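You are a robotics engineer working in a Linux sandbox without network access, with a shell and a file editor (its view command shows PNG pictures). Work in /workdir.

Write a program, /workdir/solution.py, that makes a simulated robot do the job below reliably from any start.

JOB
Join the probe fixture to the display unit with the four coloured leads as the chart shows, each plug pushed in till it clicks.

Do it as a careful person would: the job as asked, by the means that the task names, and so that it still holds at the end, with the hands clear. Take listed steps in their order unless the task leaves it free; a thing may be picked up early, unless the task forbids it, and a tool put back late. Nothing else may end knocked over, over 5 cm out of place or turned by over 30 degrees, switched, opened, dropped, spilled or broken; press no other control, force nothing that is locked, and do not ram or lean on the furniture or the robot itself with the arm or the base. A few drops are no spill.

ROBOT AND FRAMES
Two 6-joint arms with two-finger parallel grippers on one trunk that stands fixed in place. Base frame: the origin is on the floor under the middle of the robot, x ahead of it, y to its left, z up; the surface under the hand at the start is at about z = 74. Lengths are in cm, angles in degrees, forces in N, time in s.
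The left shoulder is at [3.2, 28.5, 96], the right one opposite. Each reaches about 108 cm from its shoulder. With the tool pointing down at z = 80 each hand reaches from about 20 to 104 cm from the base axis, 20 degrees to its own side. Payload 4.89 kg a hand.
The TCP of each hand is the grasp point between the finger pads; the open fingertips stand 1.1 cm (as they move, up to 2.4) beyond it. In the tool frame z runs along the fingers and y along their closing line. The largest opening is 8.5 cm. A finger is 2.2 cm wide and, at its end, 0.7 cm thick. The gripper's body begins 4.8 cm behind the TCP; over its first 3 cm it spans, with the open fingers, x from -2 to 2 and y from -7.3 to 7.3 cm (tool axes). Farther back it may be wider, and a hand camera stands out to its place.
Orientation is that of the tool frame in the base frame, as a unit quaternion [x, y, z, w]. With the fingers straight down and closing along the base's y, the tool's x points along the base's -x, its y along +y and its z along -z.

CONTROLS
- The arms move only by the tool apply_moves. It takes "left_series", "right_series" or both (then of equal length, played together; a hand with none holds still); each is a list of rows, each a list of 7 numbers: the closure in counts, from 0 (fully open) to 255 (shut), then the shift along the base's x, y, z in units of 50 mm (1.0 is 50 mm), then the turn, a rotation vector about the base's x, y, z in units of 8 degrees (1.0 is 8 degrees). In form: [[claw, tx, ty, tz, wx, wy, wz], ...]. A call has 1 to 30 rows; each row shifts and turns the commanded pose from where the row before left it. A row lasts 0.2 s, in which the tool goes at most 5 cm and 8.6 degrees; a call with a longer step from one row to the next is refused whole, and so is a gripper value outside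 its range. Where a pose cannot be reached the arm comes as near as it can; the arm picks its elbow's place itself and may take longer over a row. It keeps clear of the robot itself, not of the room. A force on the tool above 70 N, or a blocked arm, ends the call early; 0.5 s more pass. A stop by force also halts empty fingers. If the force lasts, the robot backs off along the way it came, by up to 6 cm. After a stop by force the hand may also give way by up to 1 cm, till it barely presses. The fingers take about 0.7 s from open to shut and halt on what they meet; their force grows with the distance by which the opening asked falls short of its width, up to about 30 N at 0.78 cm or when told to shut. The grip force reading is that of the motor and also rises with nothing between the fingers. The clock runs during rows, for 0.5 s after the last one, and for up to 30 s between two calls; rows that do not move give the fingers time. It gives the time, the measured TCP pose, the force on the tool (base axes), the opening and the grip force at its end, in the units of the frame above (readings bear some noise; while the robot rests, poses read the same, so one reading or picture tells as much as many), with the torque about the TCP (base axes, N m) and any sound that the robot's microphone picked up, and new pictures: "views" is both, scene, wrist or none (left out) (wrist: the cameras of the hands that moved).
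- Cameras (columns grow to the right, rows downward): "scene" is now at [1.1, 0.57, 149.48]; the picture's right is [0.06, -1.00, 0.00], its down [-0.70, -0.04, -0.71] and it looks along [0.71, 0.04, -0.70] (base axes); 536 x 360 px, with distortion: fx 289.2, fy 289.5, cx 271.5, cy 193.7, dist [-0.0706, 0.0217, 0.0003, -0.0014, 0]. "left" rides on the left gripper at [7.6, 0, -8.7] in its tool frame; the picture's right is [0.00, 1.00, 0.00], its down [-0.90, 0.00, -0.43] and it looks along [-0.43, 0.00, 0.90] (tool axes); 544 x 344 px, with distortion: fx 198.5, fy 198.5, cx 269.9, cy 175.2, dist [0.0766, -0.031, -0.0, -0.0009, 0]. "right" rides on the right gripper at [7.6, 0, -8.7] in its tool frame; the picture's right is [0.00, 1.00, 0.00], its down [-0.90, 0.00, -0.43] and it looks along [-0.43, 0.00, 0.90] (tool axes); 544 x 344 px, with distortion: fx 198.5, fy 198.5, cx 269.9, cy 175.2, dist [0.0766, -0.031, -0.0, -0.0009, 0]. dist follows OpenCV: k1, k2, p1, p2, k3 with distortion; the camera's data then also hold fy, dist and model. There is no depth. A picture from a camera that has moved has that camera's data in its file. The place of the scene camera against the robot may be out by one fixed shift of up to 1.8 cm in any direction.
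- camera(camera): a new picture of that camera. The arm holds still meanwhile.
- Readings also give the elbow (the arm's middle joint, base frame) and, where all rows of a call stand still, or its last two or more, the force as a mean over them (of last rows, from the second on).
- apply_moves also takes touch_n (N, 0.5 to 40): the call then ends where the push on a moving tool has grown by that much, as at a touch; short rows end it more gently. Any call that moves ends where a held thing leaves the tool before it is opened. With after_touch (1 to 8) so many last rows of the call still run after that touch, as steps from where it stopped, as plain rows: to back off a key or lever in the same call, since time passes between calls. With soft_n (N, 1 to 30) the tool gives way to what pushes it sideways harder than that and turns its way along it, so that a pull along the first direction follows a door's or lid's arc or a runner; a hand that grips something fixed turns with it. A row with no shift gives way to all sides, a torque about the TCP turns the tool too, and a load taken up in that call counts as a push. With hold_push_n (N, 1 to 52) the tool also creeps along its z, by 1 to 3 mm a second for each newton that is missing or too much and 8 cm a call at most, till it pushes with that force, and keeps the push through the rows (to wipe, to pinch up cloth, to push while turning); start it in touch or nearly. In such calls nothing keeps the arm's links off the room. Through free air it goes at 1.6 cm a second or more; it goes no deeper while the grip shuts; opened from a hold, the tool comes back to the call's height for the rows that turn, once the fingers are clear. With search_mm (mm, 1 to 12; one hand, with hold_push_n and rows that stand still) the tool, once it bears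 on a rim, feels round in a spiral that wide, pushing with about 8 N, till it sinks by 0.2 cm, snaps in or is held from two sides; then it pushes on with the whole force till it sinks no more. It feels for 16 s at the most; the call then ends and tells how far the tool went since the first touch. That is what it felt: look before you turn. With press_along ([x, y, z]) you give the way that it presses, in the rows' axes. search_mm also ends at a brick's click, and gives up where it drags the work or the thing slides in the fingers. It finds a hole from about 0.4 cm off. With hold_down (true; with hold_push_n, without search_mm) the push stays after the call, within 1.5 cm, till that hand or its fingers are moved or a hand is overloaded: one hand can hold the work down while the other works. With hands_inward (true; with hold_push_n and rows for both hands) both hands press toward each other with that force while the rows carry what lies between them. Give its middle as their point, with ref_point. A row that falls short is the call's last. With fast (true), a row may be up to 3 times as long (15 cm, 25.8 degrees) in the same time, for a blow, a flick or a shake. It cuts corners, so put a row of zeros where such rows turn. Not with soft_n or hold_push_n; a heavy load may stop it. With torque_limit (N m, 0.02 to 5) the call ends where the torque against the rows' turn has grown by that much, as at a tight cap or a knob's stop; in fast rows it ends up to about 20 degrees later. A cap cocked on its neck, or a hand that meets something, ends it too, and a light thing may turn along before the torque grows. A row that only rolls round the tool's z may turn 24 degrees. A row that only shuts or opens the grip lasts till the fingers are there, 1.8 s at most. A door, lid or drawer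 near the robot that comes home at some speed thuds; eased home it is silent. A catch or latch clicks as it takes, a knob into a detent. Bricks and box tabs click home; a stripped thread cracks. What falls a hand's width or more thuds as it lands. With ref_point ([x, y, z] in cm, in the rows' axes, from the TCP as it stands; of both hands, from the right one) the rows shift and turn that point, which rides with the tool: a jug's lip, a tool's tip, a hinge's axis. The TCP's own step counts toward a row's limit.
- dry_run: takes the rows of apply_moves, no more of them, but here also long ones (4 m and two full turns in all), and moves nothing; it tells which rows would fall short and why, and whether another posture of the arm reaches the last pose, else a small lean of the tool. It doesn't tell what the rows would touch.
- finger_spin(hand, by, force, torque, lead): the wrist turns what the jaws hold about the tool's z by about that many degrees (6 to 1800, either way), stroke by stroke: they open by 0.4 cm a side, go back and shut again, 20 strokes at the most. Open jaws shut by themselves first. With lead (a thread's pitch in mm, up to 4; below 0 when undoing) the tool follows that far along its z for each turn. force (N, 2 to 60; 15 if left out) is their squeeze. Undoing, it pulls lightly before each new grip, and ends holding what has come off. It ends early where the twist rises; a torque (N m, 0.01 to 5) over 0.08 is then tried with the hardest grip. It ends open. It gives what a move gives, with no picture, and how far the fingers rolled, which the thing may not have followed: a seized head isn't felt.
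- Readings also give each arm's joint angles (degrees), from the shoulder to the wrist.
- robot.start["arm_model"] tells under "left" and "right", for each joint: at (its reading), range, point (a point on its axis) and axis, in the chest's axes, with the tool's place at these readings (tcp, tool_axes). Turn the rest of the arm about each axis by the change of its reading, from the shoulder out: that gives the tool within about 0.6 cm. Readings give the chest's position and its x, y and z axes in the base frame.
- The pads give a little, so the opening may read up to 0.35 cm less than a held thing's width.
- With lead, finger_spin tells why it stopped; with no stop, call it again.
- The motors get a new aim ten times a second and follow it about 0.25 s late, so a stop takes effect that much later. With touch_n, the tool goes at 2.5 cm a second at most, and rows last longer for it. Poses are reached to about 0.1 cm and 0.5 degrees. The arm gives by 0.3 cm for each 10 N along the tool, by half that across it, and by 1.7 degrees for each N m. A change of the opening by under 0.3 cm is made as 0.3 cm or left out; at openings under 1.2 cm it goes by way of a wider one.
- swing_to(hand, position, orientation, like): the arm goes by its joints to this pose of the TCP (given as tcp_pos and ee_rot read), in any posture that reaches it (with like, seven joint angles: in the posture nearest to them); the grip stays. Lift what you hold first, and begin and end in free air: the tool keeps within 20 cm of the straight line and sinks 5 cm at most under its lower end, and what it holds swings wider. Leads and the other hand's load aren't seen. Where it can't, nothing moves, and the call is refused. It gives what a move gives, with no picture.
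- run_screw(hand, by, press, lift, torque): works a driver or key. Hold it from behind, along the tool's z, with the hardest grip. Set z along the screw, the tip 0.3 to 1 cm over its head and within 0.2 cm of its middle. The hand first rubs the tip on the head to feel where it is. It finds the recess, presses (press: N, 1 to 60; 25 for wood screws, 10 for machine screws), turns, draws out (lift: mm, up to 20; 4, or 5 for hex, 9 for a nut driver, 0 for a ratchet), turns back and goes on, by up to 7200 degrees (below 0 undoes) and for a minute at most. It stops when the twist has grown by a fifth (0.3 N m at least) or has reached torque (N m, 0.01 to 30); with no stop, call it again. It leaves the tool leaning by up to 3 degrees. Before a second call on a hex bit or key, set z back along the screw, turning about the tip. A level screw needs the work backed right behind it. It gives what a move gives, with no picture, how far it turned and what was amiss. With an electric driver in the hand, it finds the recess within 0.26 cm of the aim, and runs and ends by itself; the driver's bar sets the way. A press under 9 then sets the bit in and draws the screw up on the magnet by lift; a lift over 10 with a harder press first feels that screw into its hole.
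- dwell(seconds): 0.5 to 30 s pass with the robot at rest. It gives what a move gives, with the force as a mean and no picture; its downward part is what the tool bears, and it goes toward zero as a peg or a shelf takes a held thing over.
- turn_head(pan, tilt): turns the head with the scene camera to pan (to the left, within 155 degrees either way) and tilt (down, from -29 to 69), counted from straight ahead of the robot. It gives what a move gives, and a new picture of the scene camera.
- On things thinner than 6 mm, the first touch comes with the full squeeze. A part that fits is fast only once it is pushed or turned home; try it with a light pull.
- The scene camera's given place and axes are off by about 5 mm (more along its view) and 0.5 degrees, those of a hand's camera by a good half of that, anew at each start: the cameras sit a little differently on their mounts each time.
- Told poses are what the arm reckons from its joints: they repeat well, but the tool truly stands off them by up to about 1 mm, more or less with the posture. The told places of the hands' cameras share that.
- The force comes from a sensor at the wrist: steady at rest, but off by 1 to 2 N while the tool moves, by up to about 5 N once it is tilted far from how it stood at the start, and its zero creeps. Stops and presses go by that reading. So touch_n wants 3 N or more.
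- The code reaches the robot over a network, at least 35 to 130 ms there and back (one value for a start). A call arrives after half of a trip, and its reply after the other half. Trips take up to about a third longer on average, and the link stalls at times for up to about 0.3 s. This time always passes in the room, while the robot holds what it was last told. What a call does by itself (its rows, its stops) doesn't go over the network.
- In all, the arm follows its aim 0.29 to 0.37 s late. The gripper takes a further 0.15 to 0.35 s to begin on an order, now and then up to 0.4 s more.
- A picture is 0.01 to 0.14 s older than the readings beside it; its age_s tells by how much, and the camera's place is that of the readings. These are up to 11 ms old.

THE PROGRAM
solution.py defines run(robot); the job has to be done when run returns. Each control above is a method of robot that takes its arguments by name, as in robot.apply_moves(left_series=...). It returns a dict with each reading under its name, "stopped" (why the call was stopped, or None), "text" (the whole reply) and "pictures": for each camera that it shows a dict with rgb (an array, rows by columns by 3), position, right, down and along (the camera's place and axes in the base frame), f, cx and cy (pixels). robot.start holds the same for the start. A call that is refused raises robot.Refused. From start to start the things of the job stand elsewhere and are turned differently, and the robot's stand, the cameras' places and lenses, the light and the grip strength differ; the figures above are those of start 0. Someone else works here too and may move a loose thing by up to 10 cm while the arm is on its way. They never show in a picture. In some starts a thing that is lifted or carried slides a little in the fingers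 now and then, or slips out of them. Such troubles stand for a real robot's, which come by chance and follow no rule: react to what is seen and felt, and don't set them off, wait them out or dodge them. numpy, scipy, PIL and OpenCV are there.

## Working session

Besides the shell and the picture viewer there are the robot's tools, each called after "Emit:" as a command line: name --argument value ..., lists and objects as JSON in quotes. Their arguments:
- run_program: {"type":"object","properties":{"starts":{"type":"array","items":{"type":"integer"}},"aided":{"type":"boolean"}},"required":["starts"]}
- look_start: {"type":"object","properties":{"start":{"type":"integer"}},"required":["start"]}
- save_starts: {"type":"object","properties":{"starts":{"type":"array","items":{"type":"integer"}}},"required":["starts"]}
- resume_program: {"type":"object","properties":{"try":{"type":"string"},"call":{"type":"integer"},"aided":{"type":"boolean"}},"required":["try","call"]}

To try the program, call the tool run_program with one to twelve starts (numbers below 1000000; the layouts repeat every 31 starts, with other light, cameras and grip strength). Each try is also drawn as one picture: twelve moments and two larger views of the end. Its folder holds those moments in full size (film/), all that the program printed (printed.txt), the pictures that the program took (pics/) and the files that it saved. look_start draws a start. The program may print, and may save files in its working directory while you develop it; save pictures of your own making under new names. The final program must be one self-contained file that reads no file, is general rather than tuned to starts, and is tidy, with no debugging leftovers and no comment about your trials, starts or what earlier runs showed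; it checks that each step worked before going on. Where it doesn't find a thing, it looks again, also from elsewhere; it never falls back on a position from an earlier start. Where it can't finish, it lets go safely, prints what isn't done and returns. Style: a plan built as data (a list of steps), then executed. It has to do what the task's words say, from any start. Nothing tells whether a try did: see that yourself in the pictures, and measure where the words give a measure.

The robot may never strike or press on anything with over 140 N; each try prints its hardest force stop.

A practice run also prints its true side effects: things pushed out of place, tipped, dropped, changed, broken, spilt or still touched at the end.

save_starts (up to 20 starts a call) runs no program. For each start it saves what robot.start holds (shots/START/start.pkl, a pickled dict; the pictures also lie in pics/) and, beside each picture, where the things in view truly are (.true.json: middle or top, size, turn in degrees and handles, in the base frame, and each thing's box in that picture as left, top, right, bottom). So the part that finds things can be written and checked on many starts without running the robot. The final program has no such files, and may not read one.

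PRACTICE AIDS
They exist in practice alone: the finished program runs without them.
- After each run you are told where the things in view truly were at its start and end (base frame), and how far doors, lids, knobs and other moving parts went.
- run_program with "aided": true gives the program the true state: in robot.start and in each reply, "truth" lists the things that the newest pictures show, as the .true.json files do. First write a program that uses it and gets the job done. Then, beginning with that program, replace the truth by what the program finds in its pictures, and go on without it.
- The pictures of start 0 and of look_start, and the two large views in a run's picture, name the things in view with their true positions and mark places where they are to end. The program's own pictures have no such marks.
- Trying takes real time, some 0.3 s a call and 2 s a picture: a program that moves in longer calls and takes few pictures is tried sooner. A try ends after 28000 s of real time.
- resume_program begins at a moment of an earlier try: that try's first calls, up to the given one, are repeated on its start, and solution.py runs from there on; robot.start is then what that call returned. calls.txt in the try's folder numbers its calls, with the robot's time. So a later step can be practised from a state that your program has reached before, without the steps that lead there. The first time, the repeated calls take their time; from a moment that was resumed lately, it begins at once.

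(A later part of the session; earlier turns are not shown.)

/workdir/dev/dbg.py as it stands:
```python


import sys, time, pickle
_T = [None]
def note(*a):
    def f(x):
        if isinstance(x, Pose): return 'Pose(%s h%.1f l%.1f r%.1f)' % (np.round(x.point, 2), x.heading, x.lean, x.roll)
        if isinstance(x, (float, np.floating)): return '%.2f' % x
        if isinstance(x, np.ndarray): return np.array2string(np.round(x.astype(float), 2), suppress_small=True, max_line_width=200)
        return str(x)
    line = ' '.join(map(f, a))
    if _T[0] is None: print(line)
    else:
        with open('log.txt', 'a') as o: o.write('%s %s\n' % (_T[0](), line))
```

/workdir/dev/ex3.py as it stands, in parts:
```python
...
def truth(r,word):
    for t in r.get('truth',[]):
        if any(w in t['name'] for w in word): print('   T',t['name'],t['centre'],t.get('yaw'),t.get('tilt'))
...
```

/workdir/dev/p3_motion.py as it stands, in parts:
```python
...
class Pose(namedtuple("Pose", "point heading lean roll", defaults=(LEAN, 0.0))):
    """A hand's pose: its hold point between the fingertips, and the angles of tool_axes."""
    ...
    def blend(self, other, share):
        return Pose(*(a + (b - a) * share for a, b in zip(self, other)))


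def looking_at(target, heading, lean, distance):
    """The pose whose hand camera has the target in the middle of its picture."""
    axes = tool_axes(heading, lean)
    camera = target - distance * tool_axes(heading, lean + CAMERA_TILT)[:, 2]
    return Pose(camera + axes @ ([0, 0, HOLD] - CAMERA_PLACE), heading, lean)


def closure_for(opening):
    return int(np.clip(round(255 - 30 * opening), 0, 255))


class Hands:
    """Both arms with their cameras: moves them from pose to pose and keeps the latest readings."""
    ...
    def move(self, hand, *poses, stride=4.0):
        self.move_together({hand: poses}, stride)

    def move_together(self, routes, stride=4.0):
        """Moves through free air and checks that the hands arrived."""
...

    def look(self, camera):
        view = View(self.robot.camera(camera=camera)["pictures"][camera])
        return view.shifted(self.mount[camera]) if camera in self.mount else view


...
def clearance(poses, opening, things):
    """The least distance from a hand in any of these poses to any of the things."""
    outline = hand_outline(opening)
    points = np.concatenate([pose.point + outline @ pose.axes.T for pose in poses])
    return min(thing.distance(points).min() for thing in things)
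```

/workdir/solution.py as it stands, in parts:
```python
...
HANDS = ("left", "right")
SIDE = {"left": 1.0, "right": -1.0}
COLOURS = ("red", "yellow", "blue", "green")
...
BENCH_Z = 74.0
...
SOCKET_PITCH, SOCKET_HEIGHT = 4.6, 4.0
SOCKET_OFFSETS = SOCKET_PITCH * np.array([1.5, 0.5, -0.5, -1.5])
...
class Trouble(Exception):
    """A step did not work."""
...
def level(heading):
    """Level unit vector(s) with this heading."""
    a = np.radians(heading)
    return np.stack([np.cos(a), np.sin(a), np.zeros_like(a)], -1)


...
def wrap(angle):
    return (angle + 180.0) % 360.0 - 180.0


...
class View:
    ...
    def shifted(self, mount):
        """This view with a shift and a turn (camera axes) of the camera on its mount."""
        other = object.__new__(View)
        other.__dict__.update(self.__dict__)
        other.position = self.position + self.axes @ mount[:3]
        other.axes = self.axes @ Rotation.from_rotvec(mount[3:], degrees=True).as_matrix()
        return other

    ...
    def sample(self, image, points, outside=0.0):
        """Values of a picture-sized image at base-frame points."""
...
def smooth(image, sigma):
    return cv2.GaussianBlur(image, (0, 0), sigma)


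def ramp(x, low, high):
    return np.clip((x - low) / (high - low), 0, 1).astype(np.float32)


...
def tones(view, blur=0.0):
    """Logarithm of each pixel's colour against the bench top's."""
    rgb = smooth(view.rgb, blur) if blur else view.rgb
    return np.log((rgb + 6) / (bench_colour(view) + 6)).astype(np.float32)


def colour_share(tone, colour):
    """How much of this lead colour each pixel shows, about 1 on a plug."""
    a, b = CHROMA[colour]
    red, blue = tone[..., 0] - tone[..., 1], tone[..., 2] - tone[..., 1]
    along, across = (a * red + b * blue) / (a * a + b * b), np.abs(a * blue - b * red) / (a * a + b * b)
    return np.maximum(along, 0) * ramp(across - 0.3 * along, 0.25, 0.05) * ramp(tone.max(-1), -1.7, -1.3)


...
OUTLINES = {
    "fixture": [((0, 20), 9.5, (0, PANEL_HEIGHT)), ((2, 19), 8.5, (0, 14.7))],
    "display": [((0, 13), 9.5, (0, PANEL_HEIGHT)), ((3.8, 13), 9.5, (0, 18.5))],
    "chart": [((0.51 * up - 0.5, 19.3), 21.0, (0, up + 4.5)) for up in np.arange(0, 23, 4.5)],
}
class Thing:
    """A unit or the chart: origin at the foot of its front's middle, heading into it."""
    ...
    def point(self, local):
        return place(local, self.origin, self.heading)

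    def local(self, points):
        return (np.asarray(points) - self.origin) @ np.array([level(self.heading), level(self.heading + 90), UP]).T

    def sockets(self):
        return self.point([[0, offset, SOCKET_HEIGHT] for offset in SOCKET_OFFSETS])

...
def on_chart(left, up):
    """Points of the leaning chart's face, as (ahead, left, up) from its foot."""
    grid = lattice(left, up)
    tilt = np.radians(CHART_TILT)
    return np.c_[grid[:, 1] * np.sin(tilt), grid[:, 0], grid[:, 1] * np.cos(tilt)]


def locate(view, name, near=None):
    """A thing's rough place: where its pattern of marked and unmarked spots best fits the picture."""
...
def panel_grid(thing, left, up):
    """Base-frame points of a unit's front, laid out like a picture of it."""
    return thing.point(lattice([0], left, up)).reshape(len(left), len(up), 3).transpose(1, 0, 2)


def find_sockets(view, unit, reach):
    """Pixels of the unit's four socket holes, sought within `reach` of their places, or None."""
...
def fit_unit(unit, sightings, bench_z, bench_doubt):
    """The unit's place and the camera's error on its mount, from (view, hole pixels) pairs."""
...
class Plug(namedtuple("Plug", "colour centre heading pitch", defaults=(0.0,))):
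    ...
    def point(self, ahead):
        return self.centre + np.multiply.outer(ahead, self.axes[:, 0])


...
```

Emit:
run_program --starts '[0]' --aided true

```text
start 0: the program ran to its end; ended at 149 s after 73 calls; force stops 0; side effects: gs yellow lead a is still touched; picture: runs/008_start0/film.png
truly, at the start (base frame, cm): red lead middle [72.3, -10.7, 74.4]; red plug middle [78.6, 18.1, 74.7], turned -15.0 degrees; red plug middle [66.0, -39.6, 74.7], turned 168.0 degrees; yellow lead middle [64.3, 12.4, 74.5]; yellow plug middle [64.5, 41.6, 74.7], turned 176.0 degrees; yellow plug middle [65.6, -17.0, 74.7], turned -2.0 degrees; blue lead middle [75.7, 0.2, 74.3]; blue plug middle [80.5, 29.2, 74.7], turned 168.0 degrees; blue plug middle [71.4, -29.0, 74.7], turned -9.0 degrees; green lead middle [65.1, 5.2, 74.3]; green plug middle [70.6, 33.9, 74.7], turned 170.0 degrees; green plug middle [59.2, -23.5, 74.7], turned 171.0 degrees
truly, at the end (base frame, cm): red lead middle [72.3, -10.7, 74.4]; red plug middle [78.6, 18.1, 74.7], turned -14.0 degrees; red plug middle [66.0, -39.6, 74.7], turned 168.0 degrees; yellow lead middle [62.1, 1.0, 75.0]; yellow plug middle [80.1, 12.9, 77.9], turned 94.0 degrees; yellow plug middle [67.8, -21.9, 74.7], turned 34.0 degrees; blue lead middle [75.7, 0.2, 74.3]; blue plug middle [80.5, 29.2, 74.7], turned 168.0 degrees; blue plug middle [71.4, -29.0, 74.7], turned -9.0 degrees; green lead middle [65.1, 5.2, 74.3]; green plug middle [70.6, 33.9, 74.7], turned 170.0 degrees; green plug middle [59.2, -23.5, 74.7], turned -9.0 degrees; probe fixture middle [92.8, 12.4, 81.3], turned -82.0 degrees; display unit middle [83.5, -12.5, 83.2], turned -90.0 degrees
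8.2 grip 1.39 29.80
17.3 (0, 0, 0, 0) at [-0.46 -0.06  0.11] F [-8.03 -0.39  2.8 ] 1.39 None []
23.6 (0.3, 0, 0, 0) at [-1.17  0.03  0.  ] F [-30.23   4.75   4.7 ] 1.39 None []
29.9 (-0.3, 0, 0, 0) at [-0.42  0.2   0.07] F [-10.25   4.67   3.2 ] 1.39 None []
36.3 (0, 0.3, 0, 0) at [-1.17  0.08 -0.03] F [-29.81   4.19   4.6 ] 1.39 None []
43.5 (0, -0.3, 0, 0) at [-1.18 -0.07  0.04] F [-24.45   3.54   4.  ] 1.39 None []
49.8 (0.42, 0, 0, 0) at [-1.16 -0.02  0.01] F [-27.57   4.28   4.8 ] 1.39 None []
56.1 (-0.42, 0, 0, 0) at [-1.16 -0.02  0.04] F [-27.02   4.61   4.7 ] 1.39 None []
62.4 (0, 0.42, 0, 0) at [-1.16  0.03  0.  ] F [-30.23   4.75   5.2 ] 1.39 None []
68.8 (0, -0.42, 0, 0) at [-1.15  0.06  0.07] F [-30.74   4.72   4.6 ] 1.39 None []
75.1 (0.55, 0, 0, 0) at [-1.17  0.14  0.02] F [-33.93   5.78   5.5 ] 1.39 None []
82.3 (0, -0.55, 0, 0) at [-1.14  0.05  0.08] F [-27.23   4.53   4.3 ] 1.39 None []
88.8 (0, 0.55, 0, 0) at [-1.15  0.02  0.04] F [-26.84   3.77   5.  ] 1.39 None []
95.3 (0, 0, 8, 0) at [-0.6   0.03 -0.01] F [-13.06   1.94   2.6 ] 1.39 None []
101.9 (0, 0, 0, 8) at [-0.7  -0.01  0.08] F [-18.4   -0.14   2.5 ] 1.39 None []
108.6 (0, 0, 0, -8) at [-0.55 -0.01 -0.05] F [-14.35  -1.52   1.5 ] 1.39 None []
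116.2 (0, 0, 15, 0) at [-0.88 -0.    0.03] F [-18.1    4.87   3.  ] 1.39 None []
123.1 (0, 0, 0, 15) at [-0.86 -0.03  0.09] F [-20.44   2.57   2.2 ] 1.39 None []
129.9 (0, 0, 0, 0) at [-0.43 -0.05  0.01] F [-7.45 -0.57  0.3 ] 1.39 None []
137.4 stopped in row 20 (left hand): the force on the tool changed by as much as was asked; the commanded pose now lies on the row's line, as far along as the tool got Pose([81.04 12.98 78.05] h7.9 l19.0 r0.1) Pose([80.9 13.  78. ] h8.0 l20.0 r0.0) [-0.4 -2.3 -0.4] t_elbow: [5.29, -41.4, 138.5]
left joints allow a turn about the tool's z of: [190.0, -150.0]
chest position: [0.01, 0.0, 96.0]
chest axes: [[1.0, 0.0, 0.0], [0.0, 1.0, 0.0001], [0.0, -0.0001, 1.0]]
head pan, tilt: [3.4, 44.4]
heard: snap
stopped in row 20 (left hand): the force on the tool changed by as much as was asked; the commanded pose now lies on the row's line, as far along as the tool got
138.9 back 0.14 2.83 []
140.4 back 0.13 5.64 []
141.9 back 0.12 8.58 []
143.4 back -0.08 9.39 []
144.9 back -0.17 9.60 []
146.4 back -0.62 2.69 []
147.9 back -0.83 -0.33 ['heard: pop']
149.4 back -0.94 -0.18 []
```

```bash
cd /workdir; R=$(ls -d runs/* | tail -1); ls $R; head -8 $R/log.txt | cut -c1-200
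```

```text
calls.txt
film
film.png
log.txt
pics
printed.txt
solution.py
8.2 grip 1.39 29.80
17.3 (0, 0, 0, 0) at [-0.46 -0.06  0.11] F [-8.03 -0.39  2.8 ] 1.39 None []
23.6 (0.3, 0, 0, 0) at [-1.17  0.03  0.  ] F [-30.23   4.75   4.7 ] 1.39 None []
29.9 (-0.3, 0, 0, 0) at [-0.42  0.2   0.07] F [-10.25   4.67   3.2 ] 1.39 None []
36.3 (0, 0.3, 0, 0) at [-1.17  0.08 -0.03] F [-29.81   4.19   4.6 ] 1.39 None []
43.5 (0, -0.3, 0, 0) at [-1.18 -0.07  0.04] F [-24.45   3.54   4.  ] 1.39 None []
49.8 (0.42, 0, 0, 0) at [-1.16 -0.02  0.01] F [-27.57   4.28   4.8 ] 1.39 None []
56.1 (-0.42, 0, 0, 0) at [-1.16 -0.02  0.04] F [-27.02   4.61   4.7 ] 1.39 None []
```

```bash
cd /workdir; cat > dev/p5_chart.py <<'EOF'


# ---------------------------------------------------------------- reading the chart

def lettering(grey, light_on_dark):
    """A label's lettering, cut to its extent and brought to a fixed size, or None if there is none."""
    grey = smooth(grey if light_on_dark else -grey, 1.0)
    ground = np.median(np.r_[grey[0], grey[-1], grey[:, 0], grey[:, -1]])
    contrast = np.percentile(grey, 99) - ground
    if contrast < 12:
        return None
    ink = ramp(grey - ground, 0.1 * contrast, contrast)
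    count, parts, stats, _ = cv2.connectedComponentsWithStats((ink > 0.4).astype(np.uint8))
    letters = [k for k in range(1, count) if 0.3 < stats[k, cv2.CC_STAT_HEIGHT] / len(grey) < 0.98
               and stats[k, cv2.CC_STAT_AREA] > 0.15 * stats[1:, cv2.CC_STAT_AREA].max()]
    if not letters:
        return None
    x, y, width, height = cv2.boundingRect(np.isin(parts, letters).astype(np.uint8))
    shape = smooth(cv2.resize(ink[y:y + height, x:x + width], (48, 24), interpolation=cv2.INTER_AREA), 1.2)
    shape -= shape.mean()
    return shape / np.linalg.norm(shape)


def socket_labels(view, unit):
    """The lettering over each of a unit's sockets, from left to right."""
    half = 2.2 if unit.name == "fixture" else 1.2
    grids = [panel_grid(unit, offset + np.arange(half, -half, -0.04), SOCKET_HEIGHT + np.arange(2.75, 0.98, -0.04))
             for offset in SOCKET_OFFSETS]
    return [lettering(view.sample(view.rgb.mean(-1), grid), unit.name == "fixture") for grid in grids]


def chart_rows(view, chart):
    """For each lead colour, the lettering at the left and at the right end of its line on the chart."""
    tone, step, rows = tones(view), 0.08, {}
    left, up = np.arange(12, -12, -step), np.arange(23, 0, -step)
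    face = chart.point(on_chart(left, up)).reshape(len(left), len(up), 3)
    for colour in COLOURS:
        line = view.sample(colour_share(tone, colour), face) > 0.4
        count, parts, stats, _ = cv2.connectedComponentsWithStats(line.astype(np.uint8))
        if count < 2:
            return None
        cells = np.argwhere(parts == 1 + np.argmax(stats[1:, cv2.CC_STAT_AREA]))
        first, last = cells[:, 0].min(), cells[:, 0].max()
        if (last - first) * step < 15:
            return None
        ends = [(left[first], up[int(np.median(cells[cells[:, 0] < first + 30, 1]))], 9.4, 0.5),
                (left[last], up[int(np.median(cells[cells[:, 0] > last - 30, 1]))], -2.5, -7.5)]
        rows[colour] = []
        for edge, middle, start, stop in ends:
            across, down = edge + np.arange(start, stop, -step), middle + np.arange(1.6, -1.6, -step)
            box = chart.point(on_chart(across, down)).reshape(len(across), len(down), 3).transpose(1, 0, 2)
            rows[colour].append(lettering(view.sample(view.rgb.mean(-1), box), False))
    return rows


def match_labels(wanted, labels):
    """For each wanted lettering the number of the label that looks like it, or None if that is unclear."""
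    if any(shape is None for shape in [*wanted, *labels]):
        return None
    likeness = np.array([[np.sum(a * b) for b in labels] for a in wanted])
    orders = sorted(itertools.permutations(range(len(labels))), key=lambda order: -likeness[range(len(order)), order].sum())
    best, second = (likeness[range(len(order)), order] for order in orders[:2])
    note("labels", orders[0], best, best.sum() - second.sum())
    return orders[0] if best.min() > 0.45 and best.sum() - second.sum() > 0.1 else None
EOF
cat > dev/p6_job.py <<'EOF'


# ---------------------------------------------------------------- the job

UNIT_OF = {"left": "fixture", "right": "display"}
OPEN = 8.5


def other(hand):
    return HANDS[1 - HANDS.index(hand)]


class Job:
    """What is known about the bench, and the steps that a plan is made of."""

    def __init__(self, robot):
        self.robot, self.hands = robot, Hands(robot)
        self.bench_z = BENCH_Z
        self.things = {}        # name: Thing
        self.sightings = {}     # unit name: [(view, hole pixels)]
        self.wiring = {}        # (colour, hand): number of the socket on that hand's unit
        self.seated = set()     # (colour, hand)

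    # -- getting about

    def room(self, poses, opening):
        return clearance(poses, opening, self.things.values()) if self.things else np.inf

    def route(self, hand, goal, margin=1.5):
        """Poses that lead to the goal clear of the things: straight if it can be, else over or round them."""
        start, opening = self.hands.aim[hand], self.hands.opening(hand)
        needed = min(margin, self.room([start], opening) - 0.1, self.room([goal], opening) - 0.1)
        detours = [(0, 0), (5, 0), (5, 5), (10, 5), (10, 10), (16, 8), (24, 12)]
        for lift, back in detours:
            height = max(start.point[2], goal.point[2], self.bench_z + 4 + lift)
            via = [pose._replace(point=np.r_[pose.point[:2] - [back, 0], height]) for pose in (start, goal)] if lift else []
            poses = [start, *via, goal]
            way = [a.blend(b, share) for a, b in zip(poses, poses[1:]) for share in np.linspace(0, 1, 14)]
            if self.room(way, opening) >= needed:
                break
        return poses[1:]

    def travel(self, hand, goal):
        self.hands.move(hand, *self.route(hand, goal))

    def station(self, hand):
        """Where a hand waits, with the bench in its camera's view."""
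        units = np.array([self.things[name].origin for name in UNIT_OF.values()])
        return Pose(np.array([units[:, 0].min() - 26, units[:, 1].mean() + 30 * SIDE[hand], self.bench_z + 28]), 0.0, 10.0)

    def go_to_stations(self):
        self.hands.closure = {hand: closure_for(OPEN) for hand in HANDS}
        self.hands.move_together({hand: self.route(hand, self.station(hand)) for hand in HANDS})

    def park(self):
        """Takes both hands out of the scene camera's way."""
        self.hands.move_together({hand: self.route(hand, Pose(np.array([38, 42 * SIDE[hand], self.bench_z + 25]), 0.0, 0.0))
                                  for hand in HANDS})

    # -- steps that find out how things stand

    def find_things(self):
        self.park()
        pan, tilt = self.robot.start["head pan, tilt"]
        for turn in (None, (0, 42), (pan + 18, tilt), (pan - 18, tilt)):
            if turn:
                self.robot.turn_head(pan=turn[0], tilt=turn[1])
            view = self.hands.look("scene")
            for name in OUTLINES.keys() - self.things.keys():
                thing = locate(view, name)
                if thing:
                    self.things[name] = thing
            if len(self.things) == len(OUTLINES):
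                return
        raise Trouble("not found: " + ", ".join(OUTLINES.keys() - self.things.keys()))

    def measure_unit(self, hand):
        """Looks at the hand's unit from several sides, which gives its sockets and the camera's error."""
        name, seen = UNIT_OF[hand], []
        self.hands.closure[hand] = closure_for(OPEN)
        looks = [(0, 25, 29), (30, 22, 22), (0, 42, 21), (-30, 22, 22), (0, 0, 19), (0, 20, 18)]
        spare = [(15, 30, 26), (-15, 30, 26), (0, 10, 26), (45, 10, 24), (-45, 10, 24)]
        for turn, lean, distance in looks + spare:
            unit = self.things[name]
            pose = looking_at(unit.point([0, 0, SOCKET_HEIGHT + 0.06 * distance]), unit.heading + turn, lean, distance)
            if self.room([pose], OPEN) < (2.0 if seen else 4.0):
                continue
            self.travel(hand, pose)
            view = self.hands.look(hand, corrected=False)
            holes = find_sockets(view.shifted(self.hands.mount[hand]), unit, 1.5 if len(seen) > 1 else 4.0)
            note("look", name, turn, lean, distance, holes is not None)
            if holes is None:
                continue
            fitted, mount, misfit = fit_unit(unit, seen + [(view, holes)], self.bench_z, 0.3)
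            note("  unit", fitted.origin, fitted.heading, mount, misfit)
            if misfit.max() < 1.5:
                seen.append((view, holes))
                self.things[name], self.hands.mount[hand] = fitted, mount
            if len(seen) >= 5 and (turn, lean, distance) not in looks[:-1]:
                break
        if len(seen) < 3:
            raise Trouble(f"the sockets of the {name} were not found")
        self.sightings[name] = seen
        self.hands.move(hand, *self.route(hand, self.station(hand)))

    def read_chart(self):
        """Matches the chart's labels with those over the sockets."""
        chart = self.things["chart"]
        hand = "right" if chart.origin[1] < 0 else "left"
        for turn, lean, distance in ((0, 32, 38), (12, 25, 44), (-12, 40, 34)):
            pose = looking_at(chart.point(on_chart([0], [16])[0]), chart.heading + turn, lean, distance)
            if self.room([pose], OPEN) < 3:
                continue
            self.travel(hand, pose)
            view = self.hands.look(hand)
            self.things["chart"] = locate(view, "chart", chart) or chart
            rows = chart_rows(view, self.things["chart"])
            for end, plugging in enumerate(HANDS if rows else ()):
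                unit = self.things[UNIT_OF[plugging]]
                for sight, _ in reversed(self.sightings[unit.name]):
                    labels = socket_labels(sight.shifted(self.hands.mount[plugging]), unit)
                    order = match_labels([rows[colour][end] for colour in COLOURS], labels)
                    if order:
                        self.wiring.update({(colour, plugging): k for colour, k in zip(COLOURS, order)})
                        break
            if len(self.wiring) == 2 * len(COLOURS):
                note("wiring", self.wiring)
                return
        raise Trouble("the chart could not be read")
EOF
python3 - <<'EOF'
s=open('/workdir/dev/p3_motion.py').read()
s=s.replace('''    def look(self, camera):''','''    def look(self, camera, corrected=True):''').replace("if camera in self.mount else view","if corrected and camera in self.mount else view")
open('/workdir/dev/p3_motion.py','w').write(s)
EOF
cat >> dev/dbg.py <<'EOF'


class Spy:
    """Development wrapper: logs times, picture numbers and (if aided) the truth."""
    def __init__(s, robot):
        s.r, s.start, s.t, s.n, s.truth, s.calls = robot, robot.start, robot.start.get('t', 0), 0, {}, 0
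        _T[0] = lambda: '%6.1f c%d p%d' % (s.t, s.calls, s.n)
    def __getattr__(s, name):
        def call(**a):
            r = getattr(s.r, name)(**a)
            s.t = r.get('t', s.t); s.n += 1
            if name not in ('camera', 'dry_run'): s.calls += 1
            if r.get('truth'):
                s.last_truth = r['truth']
                for t in r['truth']: s.truth[t['name']] = t
            for l in r.get('text', '').split('\n'):
                if l.startswith(('heard', 'stopped')) or 'out of reach' in l: note('   |', l[:150])
            return r
        return call
EOF
cat > dev/ex6.py <<'EOF'

def run(robot):
    robot=Spy(robot); job=Job(robot)
    try:
        job.find_things(); job.measure_unit('left'); job.measure_unit('right'); job.read_chart()
    except Trouble as e: print('TROUBLE',e)
    job.go_to_stations()
    vs=[job.hands.look(h) for h in HANDS]
    for n,key,d in (('fixture','probe fixture',10),('display','display unit',6.5),('chart','wiring chart',9.65)):
        t=robot.truth.get(key); u=job.things[n]
        if t:
            hd=wrap(2*(t['yaw']+90))/2; o=np.array([*t['centre'][:2],74])-d*level(hd)
            note('TRUE',n,o,hd,'err',Thing(n,o,hd).local(u.origin),u.heading-hd)
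    pickle.dump(dict(things={n:(u.origin,u.heading) for n,u in job.things.items()},mount=job.hands.mount,truth=robot.truth),open('state.pkl','wb'))
EOF
cat dev/p[0-9]_*.py dev/dbg.py dev/ex6.py > solution.py
```

```text
(no output)
```

Emit:
run_program --starts '[1,3,11,13]' --aided true

```text
start 1: the program ran to its end; ended at 36 s after 27 calls; force stops 0; side effects: none; picture: runs/009_start1/film.png
truly, at the start (base frame, cm): red lead middle [77.6, 7.0, 74.3]; red plug middle [80.8, 36.3, 74.7], turned -6.0 degrees; red plug middle [74.5, -22.4, 74.7], turned -6.0 degrees; yellow lead middle [65.1, 17.7, 74.6]; yellow plug middle [71.6, 46.3, 74.7], turned 164.0 degrees; yellow plug middle [59.9, -11.4, 74.7], turned -15.0 degrees; blue lead middle [81.2, 20.9, 74.3]; blue plug middle [83.8, 50.3, 74.7], turned 175.0 degrees; blue plug middle [79.2, -8.6, 74.7], turned -4.0 degrees; green lead middle [67.3, 8.1, 74.3]; green plug middle [67.4, 37.3, 74.7], turned -2.0 degrees; green plug middle [65.5, -21.2, 74.7], turned 179.0 degrees
truly, at the end (base frame, cm): red lead middle [77.6, 7.0, 74.3]; red plug middle [80.8, 36.3, 74.7], turned -6.0 degrees; red plug middle [74.5, -22.4, 74.7], turned -6.0 degrees; yellow lead middle [65.1, 17.7, 74.6]; yellow plug middle [71.6, 46.3, 74.7], turned 164.0 degrees; yellow plug middle [59.9, -11.4, 74.7], turned -15.0 degrees; blue lead middle [81.2, 20.9, 74.3]; blue plug middle [83.8, 50.3, 74.7], turned 175.0 degrees; blue plug middle [79.2, -8.6, 74.7], turned -4.0 degrees; green lead middle [67.3, 8.1, 74.3]; green plug middle [67.4, 37.3, 74.7], turned -2.0 degrees; green plug middle [65.5, -21.2, 74.7], turned 179.0 degrees; wiring chart middle [95.8, -31.5, 87.3], turned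 -100.0 degrees; display unit middle [93.5, 2.5, 83.2], turned -90.0 degrees
TROUBLE the right hand did not reach its pose

start 3: the program ran to its end; ended at 43 s after 35 calls; force stops 0; side effects: none; picture: runs/009_start3/film.png
truly, at the start (base frame, cm): red lead middle [77.1, 18.3, 74.3]; red plug middle [77.2, 47.8, 74.7], turned 0.0 degrees; red plug middle [77.0, -11.3, 74.7], turned 0.0 degrees; yellow lead middle [63.8, 23.8, 74.3]; yellow plug middle [64.2, 53.2, 74.7], turned 0.0 degrees; yellow plug middle [66.0, -4.7, 74.8], turned -149.0 degrees; blue lead middle [74.8, 4.9, 74.3]; blue plug middle [73.8, 34.4, 74.7], turned -177.0 degrees; blue plug middle [76.5, -24.6, 74.7], turned 3.0 degrees; green lead middle [62.8, 1.8, 74.4]; green plug middle [61.8, 30.5, 74.7], turned -18.0 degrees; green plug middle [66.4, -27.4, 74.7], turned -174.0 degrees
truly, at the end (base frame, cm): red lead middle [77.1, 18.3, 74.3]; red plug middle [77.2, 47.8, 74.7], turned 0.0 degrees; red plug middle [77.0, -11.3, 74.7], turned 0.0 degrees; yellow lead middle [63.8, 23.8, 74.3]; yellow plug middle [64.2, 53.2, 74.7], turned 0.0 degrees; yellow plug middle [66.0, -4.7, 74.8], turned -149.0 degrees; blue lead middle [74.8, 4.9, 74.3]; blue plug middle [73.8, 34.4, 74.7], turned -177.0 degrees; blue plug middle [76.5, -24.6, 74.7], turned 3.0 degrees; green lead middle [62.8, 1.8, 74.4]; green plug middle [61.8, 30.5, 74.7], turned -18.0 degrees; green plug middle [66.4, -27.4, 74.7], turned -174.0 degrees
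TROUBLE the chart could not be read

start 11: the program ran to its end; ended at 40 s after 33 calls; force stops 0; side effects: none; picture: runs/009_start11/film.png
truly, at the start (base frame, cm): red lead middle [79.3, 13.1, 74.3]; red plug middle [74.7, 42.3, 74.7], turned 9.0 degrees; red plug middle [83.9, -16.1, 74.7], turned 10.0 degrees; yellow lead middle [64.8, -4.0, 74.3]; yellow plug middle [63.3, 25.1, 74.7], turned -3.0 degrees; yellow plug middle [62.5, -32.7, 74.7], turned -22.0 degrees; blue lead middle [73.4, -5.9, 74.3]; blue plug middle [65.4, 21.2, 74.7], turned 38.0 degrees; blue plug middle [72.5, -35.1, 74.7], turned 176.0 degrees; green lead middle [60.7, -12.8, 74.3]; green plug middle [59.1, 16.6, 74.7], turned -174.0 degrees; green plug middle [65.2, -41.6, 74.7], turned 7.0 degrees
truly, at the end (base frame, cm): red lead middle [79.3, 13.1, 74.3]; red plug middle [74.7, 42.3, 74.7], turned 9.0 degrees; red plug middle [83.9, -16.1, 74.7], turned 10.0 degrees; yellow lead middle [64.8, -4.0, 74.3]; yellow plug middle [63.3, 25.1, 74.7], turned -3.0 degrees; yellow plug middle [62.5, -32.7, 74.7], turned -22.0 degrees; blue lead middle [73.4, -5.9, 74.3]; blue plug middle [65.4, 21.2, 74.7], turned 38.0 degrees; blue plug middle [72.5, -35.1, 74.7], turned 176.0 degrees; green lead middle [60.7, -12.8, 74.3]; green plug middle [59.1, 16.6, 74.7], turned -174.0 degrees; green plug middle [65.2, -41.6, 74.7], turned 7.0 degrees

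start 13: the program ran to its end; ended at 44 s after 35 calls; force stops 0; side effects: none; picture: runs/009_start13/film.png
truly, at the start (base frame, cm): red lead middle [66.3, -0.8, 74.3]; red plug middle [64.4, 28.7, 74.7], turned 4.0 degrees; red plug middle [68.1, -30.2, 74.7], turned 4.0 degrees; yellow lead middle [55.7, 22.1, 74.4]; yellow plug middle [61.3, 51.0, 74.7], turned 173.0 degrees; yellow plug middle [49.8, -6.3, 74.7], turned -5.0 degrees; blue lead middle [66.8, 8.6, 74.5]; blue plug middle [66.2, 38.1, 74.7], turned -178.0 degrees; blue plug middle [68.7, -20.8, 74.7], turned 2.0 degrees; green lead middle [55.1, 9.9, 74.3]; green plug middle [54.2, 39.2, 74.7], turned -10.0 degrees; green plug middle [55.8, -19.6, 74.7], turned -179.0 degrees
truly, at the end (base frame, cm): red lead middle [66.3, -0.8, 74.3]; red plug middle [64.4, 28.7, 74.7], turned 4.0 degrees; red plug middle [68.1, -30.2, 74.7], turned 4.0 degrees; yellow lead middle [55.7, 22.1, 74.4]; yellow plug middle [61.3, 51.0, 74.7], turned 173.0 degrees; yellow plug middle [49.8, -6.3, 74.7], turned -5.0 degrees; blue lead middle [66.8, 8.6, 74.5]; blue plug middle [66.2, 38.1, 74.7], turned -178.0 degrees; blue plug middle [68.7, -20.8, 74.7], turned 2.0 degrees; green lead middle [55.1, 9.9, 74.3]; green plug middle [54.2, 39.2, 74.7], turned -10.0 degrees; green plug middle [55.8, -19.6, 74.7], turned -179.0 degrees; display unit middle [83.5, -2.5, 83.2], turned -90.0 degrees
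TROUBLE the chart could not be read
```

```bash
cd /workdir; cat runs/*_start1/log.txt | cut -c1-170; grep -hE "TRUE|labels|wiring|\|" runs/*_start{3,11,13}/log.txt | cut -c1-150
```

```text
   2.7 c1 p2 locate fixture [93.38 22.88 25.6 ] 0.75
   2.7 c1 p2 locate display [86.8   2.48 -3.  ] 0.98
   2.7 c1 p2 locate chart [ 85.98 -29.37 -10.6 ] 0.79
   8.2 c2 p4 look fixture 0 25 29 True
   8.2 c2 p4   unit [93.4  22.34 73.83] 26.19 [ 0.    0.13 -0.11 -0.09 -0.01 -0.02] [0.06]
  10.5 c3 p6 look fixture 0 42 21 True
  10.5 c3 p6   unit [93.11 22.36 73.97] 26.40 [ 0.01  0.01 -0.37 -0.2   0.23 -0.13] [0.11 0.1 ]
  12.6 c4 p8 look fixture -30 22 22 True
  12.6 c4 p8   unit [93.01 22.5  73.97] 26.52 [ 0.18  0.03 -0.41 -0.15  0.25 -0.18] [0.09 0.08 0.07]
  14.1 c5 p10 look fixture -15 30 26 True
  14.1 c5 p10   unit [93.   22.51 73.94] 26.58 [ 0.14 -0.03 -0.41 -0.22  0.37 -0.2 ] [0.15 0.1  0.16 0.28]
  15.8 c6 p12 look fixture 0 10 26 True
  15.8 c6 p12   unit [93.   22.44 74.04] 26.45 [ 0.09  0.09 -0.48 -0.14  0.34 -0.16] [0.13 0.13 0.21 0.29 0.11]
  22.5 c8 p15 look display 0 25 29 True
  22.5 c8 p15   unit [86.58  2.47 73.99] 0.16 [-0.    0.   -0.   -0.   -0.   -0.01] [0.03]
  24.4 c9 p17 look display 30 22 22 True
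  24.4 c9 p17   unit [87.03  2.41 73.99] 0.08 [-0.02  0.23  0.24 -0.13 -0.04  0.07] [0.2 0.1]
  26.4 c10 p19 look display 0 42 21 True
  26.4 c10 p19   unit [87.13  2.39 74.12] 0.15 [-0.27  0.3   0.3  -0.31  0.38  0.07] [0.14 0.21 0.32]
  28.5 c11 p21 look display -30 22 22 True
  28.5 c11 p21   unit [87.03  2.38 74.03] 0.24 [-0.17  0.19  0.25 -0.27  0.22 -0.01] [0.16 0.38 0.57 0.33]
  30.6 c12 p22    | right hand out of reach, approached as far as the arm can: row 6 (row 6: joint 3 at its end (1 is at the shoulder); short by 0.3 cm and 2.0 degrees)
  32.5 c14 p24    | right hand out of reach, approached as far as the arm can: row 1 (row 1: joint 3 at its end (1 is at the shoulder); short by 0.4 cm and 2.0 degrees)
  36.2 c15 p27 TRUE fixture [93.09 22.46 74.  ] 27.00 err [-0.09  0.03  0.04] -0.55
  36.2 c15 p27 TRUE display [87.   2.5 74. ] 0.00 err [ 0.03 -0.12  0.03] 0.24
  36.2 c15 p27 TRUE chart [ 86.3  -29.82  74.  ] -10.00 err [-0.39  0.39  0.  ] -0.60
  36.2 c15 p28 labels (0, 1, 2, 3) [0.33 0.85 0.75 0.78] 0.77
  36.2 c15 p28 labels (0, 1, 2, 3) [0.31 0.96 0.95 0.9 ] 0.78
  36.2 c15 p28 labels (0, 1, 2, 3) [0.54 0.92 0.75 0.72] 0.88
  36.2 c15 p28 labels (1, 0, 3, 2) [0.08 0.99 0.96 0.98] 0.25
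  36.2 c15 p28 labels (1, 0, 3, 2) [0.06 0.94 0.92 0.93] 0.11
  36.2 c15 p28 labels (1, 0, 3, 2) [0.12 0.95 0.9  0.94] 0.32
  36.2 c15 p28 labels (1, 0, 3, 2) [0.02 0.97 0.99 0.98] 0.30
  36.2 c15 p28 labels (1, 0, 3, 2) [0.   0.93 0.96 0.95] 0.30
  36.2 c15 p28 labels (1, 0, 3, 2) [-0.06  0.94  0.88  0.91] 0.30
  37.9 c16 p30 labels (0, 1, 2, 3) [0.63 0.87 0.76 0.81] 1.14
  40.2 c17 p32 labels (0, 1, 2, 3) [0.26 0.84 0.75 0.72] 0.81
  40.2 c17 p32 labels (0, 1, 2, 3) [0.35 0.95 0.9  0.86] 1.05
  40.2 c17 p32 labels (0, 1, 2, 3) [0.25 0.92 0.75 0.63] 0.67
  40.2 c17 p32 labels (0, 1, 2, 3) [0.35 0.95 0.86 0.83] 0.96
  40.2 c17 p32 labels (0, 1, 2, 3) [0.2  0.82 0.64 0.58] 0.59
  40.2 c17 p32 labels (1, 0, 3, 2) [-0.02  0.94  0.95  0.99] 0.19
  40.2 c17 p32 labels (1, 0, 3, 2) [-0.07  0.94  0.91  0.91] 0.02
  40.2 c17 p32 labels (1, 0, 3, 2) [-0.08  0.96  0.89  0.91] 0.16
  40.2 c17 p32 labels (1, 0, 3, 2) [-0.09  0.96  0.98  0.97] 0.09
  40.2 c17 p32 labels (3, 0, 1, 2) [0.1  0.94 0.61 0.94] 0.00
  40.2 c17 p32 labels (1, 0, 3, 2) [-0.32  0.92  0.9   0.9 ] 0.07
  42.9 c18 p35 TRUE fixture [81.79 18.89 74.  ] 23.00 err [-0.02 -0.   -0.13] 0.24
  42.9 c18 p35 TRUE display [82.  -2.5 74. ] 0.00 err [ 0.04 -0.1   0.14] 0.02
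  42.9 c18 p35 TRUE chart [ 93.15 -34.89  74.  ] -22.00 err [1.2  0.09 0.  ] -3.40
  35.3 c15 p28 labels (0, 1, 2, 3) [0.36 0.92 0.93 0.87] 1.07
  35.3 c15 p28 labels (0, 1, 2, 3) [0.41 0.95 0.79 0.82] 1.04
  35.3 c15 p28 labels (0, 1, 2, 3) [0.33 0.95 0.94 0.92] 1.03
  35.3 c15 p28 labels (0, 1, 2, 3) [0.39 0.92 0.92 0.92] 0.92
  35.3 c15 p28 labels (0, 1, 2, 3) [0.53 0.86 0.39 0.71] 0.70
  35.3 c15 p28 labels (1, 0, 3, 2) [0.07 0.99 0.97 0.96] 0.18
  35.3 c15 p28 labels (1, 0, 3, 2) [-0.04  0.94  0.91  0.91] 0.27
  35.3 c15 p28 labels (1, 0, 3, 2) [0.06 0.99 0.86 0.86] 0.25
  35.3 c15 p28 labels (1, 0, 3, 2) [0.09 0.99 0.97 0.94] 0.27
  35.3 c15 p28 labels (1, 0, 3, 2) [-0.05  0.92  0.98  0.96] 0.33
  35.3 c15 p28 labels (1, 0, 3, 2) [0.02 0.95 0.77 0.83] 0.20
  36.9 c16 p30 labels (0, 1, 2, 3) [0.83 0.93 0.9  0.81] 1.24
  36.9 c16 p30 labels (1, 0, 3, 2) [0.97 0.98 0.98 0.98] 0.52
  36.9 c16 p30 wiring {('red', 'left'): 0, ('yellow', 'left'): 1, ('blue', 'left'): 2, ('green', 'left'): 3, ('red', 'right'): 1, ('yellow', 'right'):
  39.4 c17 p33 TRUE fixture [83.8   8.08 74.  ] 14.00 err [-0.17 -0.05 -0.24] 0.16
  39.4 c17 p33 TRUE display [ 87.  -12.5  74. ] 0.00 err [-0.08 -0.09 -0.09] 0.02
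  39.4 c17 p33 TRUE chart [ 94.52 -45.42  74.  ] -18.00 err [ 0.7  -0.04  0.  ] 0.80
  36.2 c15 p28 labels (0, 1, 2, 3) [0.37 0.91 0.81 0.76] 0.79
  36.2 c15 p28 labels (0, 1, 2, 3) [0.35 0.91 0.88 0.81] 0.80
  36.2 c15 p28 labels (0, 1, 2, 3) [0.43 0.95 0.93 0.91] 1.10
  36.2 c15 p28 labels (0, 1, 2, 3) [0.38 0.93 0.85 0.82] 0.84
  36.2 c15 p28 labels (0, 1, 2, 3) [0.4  0.9  0.81 0.75] 0.85
  38.0 c16 p30 labels (0, 1, 2, 3) [0.24 0.9  0.86 0.76] 0.59
  38.0 c16 p30 labels (0, 1, 2, 3) [0.34 0.91 0.85 0.8 ] 0.75
  38.0 c16 p30 labels (0, 1, 2, 3) [0.26 0.91 0.78 0.8 ] 0.56
  38.0 c16 p30 labels (0, 1, 2, 3) [0.36 0.91 0.89 0.82] 0.82
  38.0 c16 p30 labels (0, 1, 2, 3) [0.36 0.91 0.81 0.72] 0.64
  40.3 c17 p32 labels (0, 1, 2, 3) [0.54 0.92 0.81 0.73] 0.97
  40.3 c17 p32 labels (1, 0, 3, 2) [-0.11  0.97  0.9   0.94] 0.10
  40.3 c17 p32 labels (1, 0, 3, 2) [-0.02  0.9   0.82  0.85] 0.27
  40.3 c17 p32 labels (1, 0, 3, 2) [-0.18  0.98  0.79  0.82] 0.09
  40.3 c17 p32 labels (1, 0, 3, 2) [-0.09  0.99  0.92  0.92] 0.09
  40.3 c17 p32 labels (1, 0, 3, 2) [-0.19  0.89  0.89  0.83] 0.27
  40.3 c17 p32 labels (1, 0, 3, 2) [-0.29  0.91  0.69  0.66] 0.15
  43.3 c18 p35 TRUE fixture [82.01 18.71 74.  ] 34.00 err [-0.05 -0.01 -0.03] -0.01
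  43.3 c18 p35 TRUE display [77.  -2.5 74. ] 0.00 err [0.05 0.04 0.1 ] 0.05
  43.3 c18 p35 TRUE chart [ 80.5  -32.82  74.  ] -27.00 err [ 1.19 -0.3   0.  ] 3.00
```

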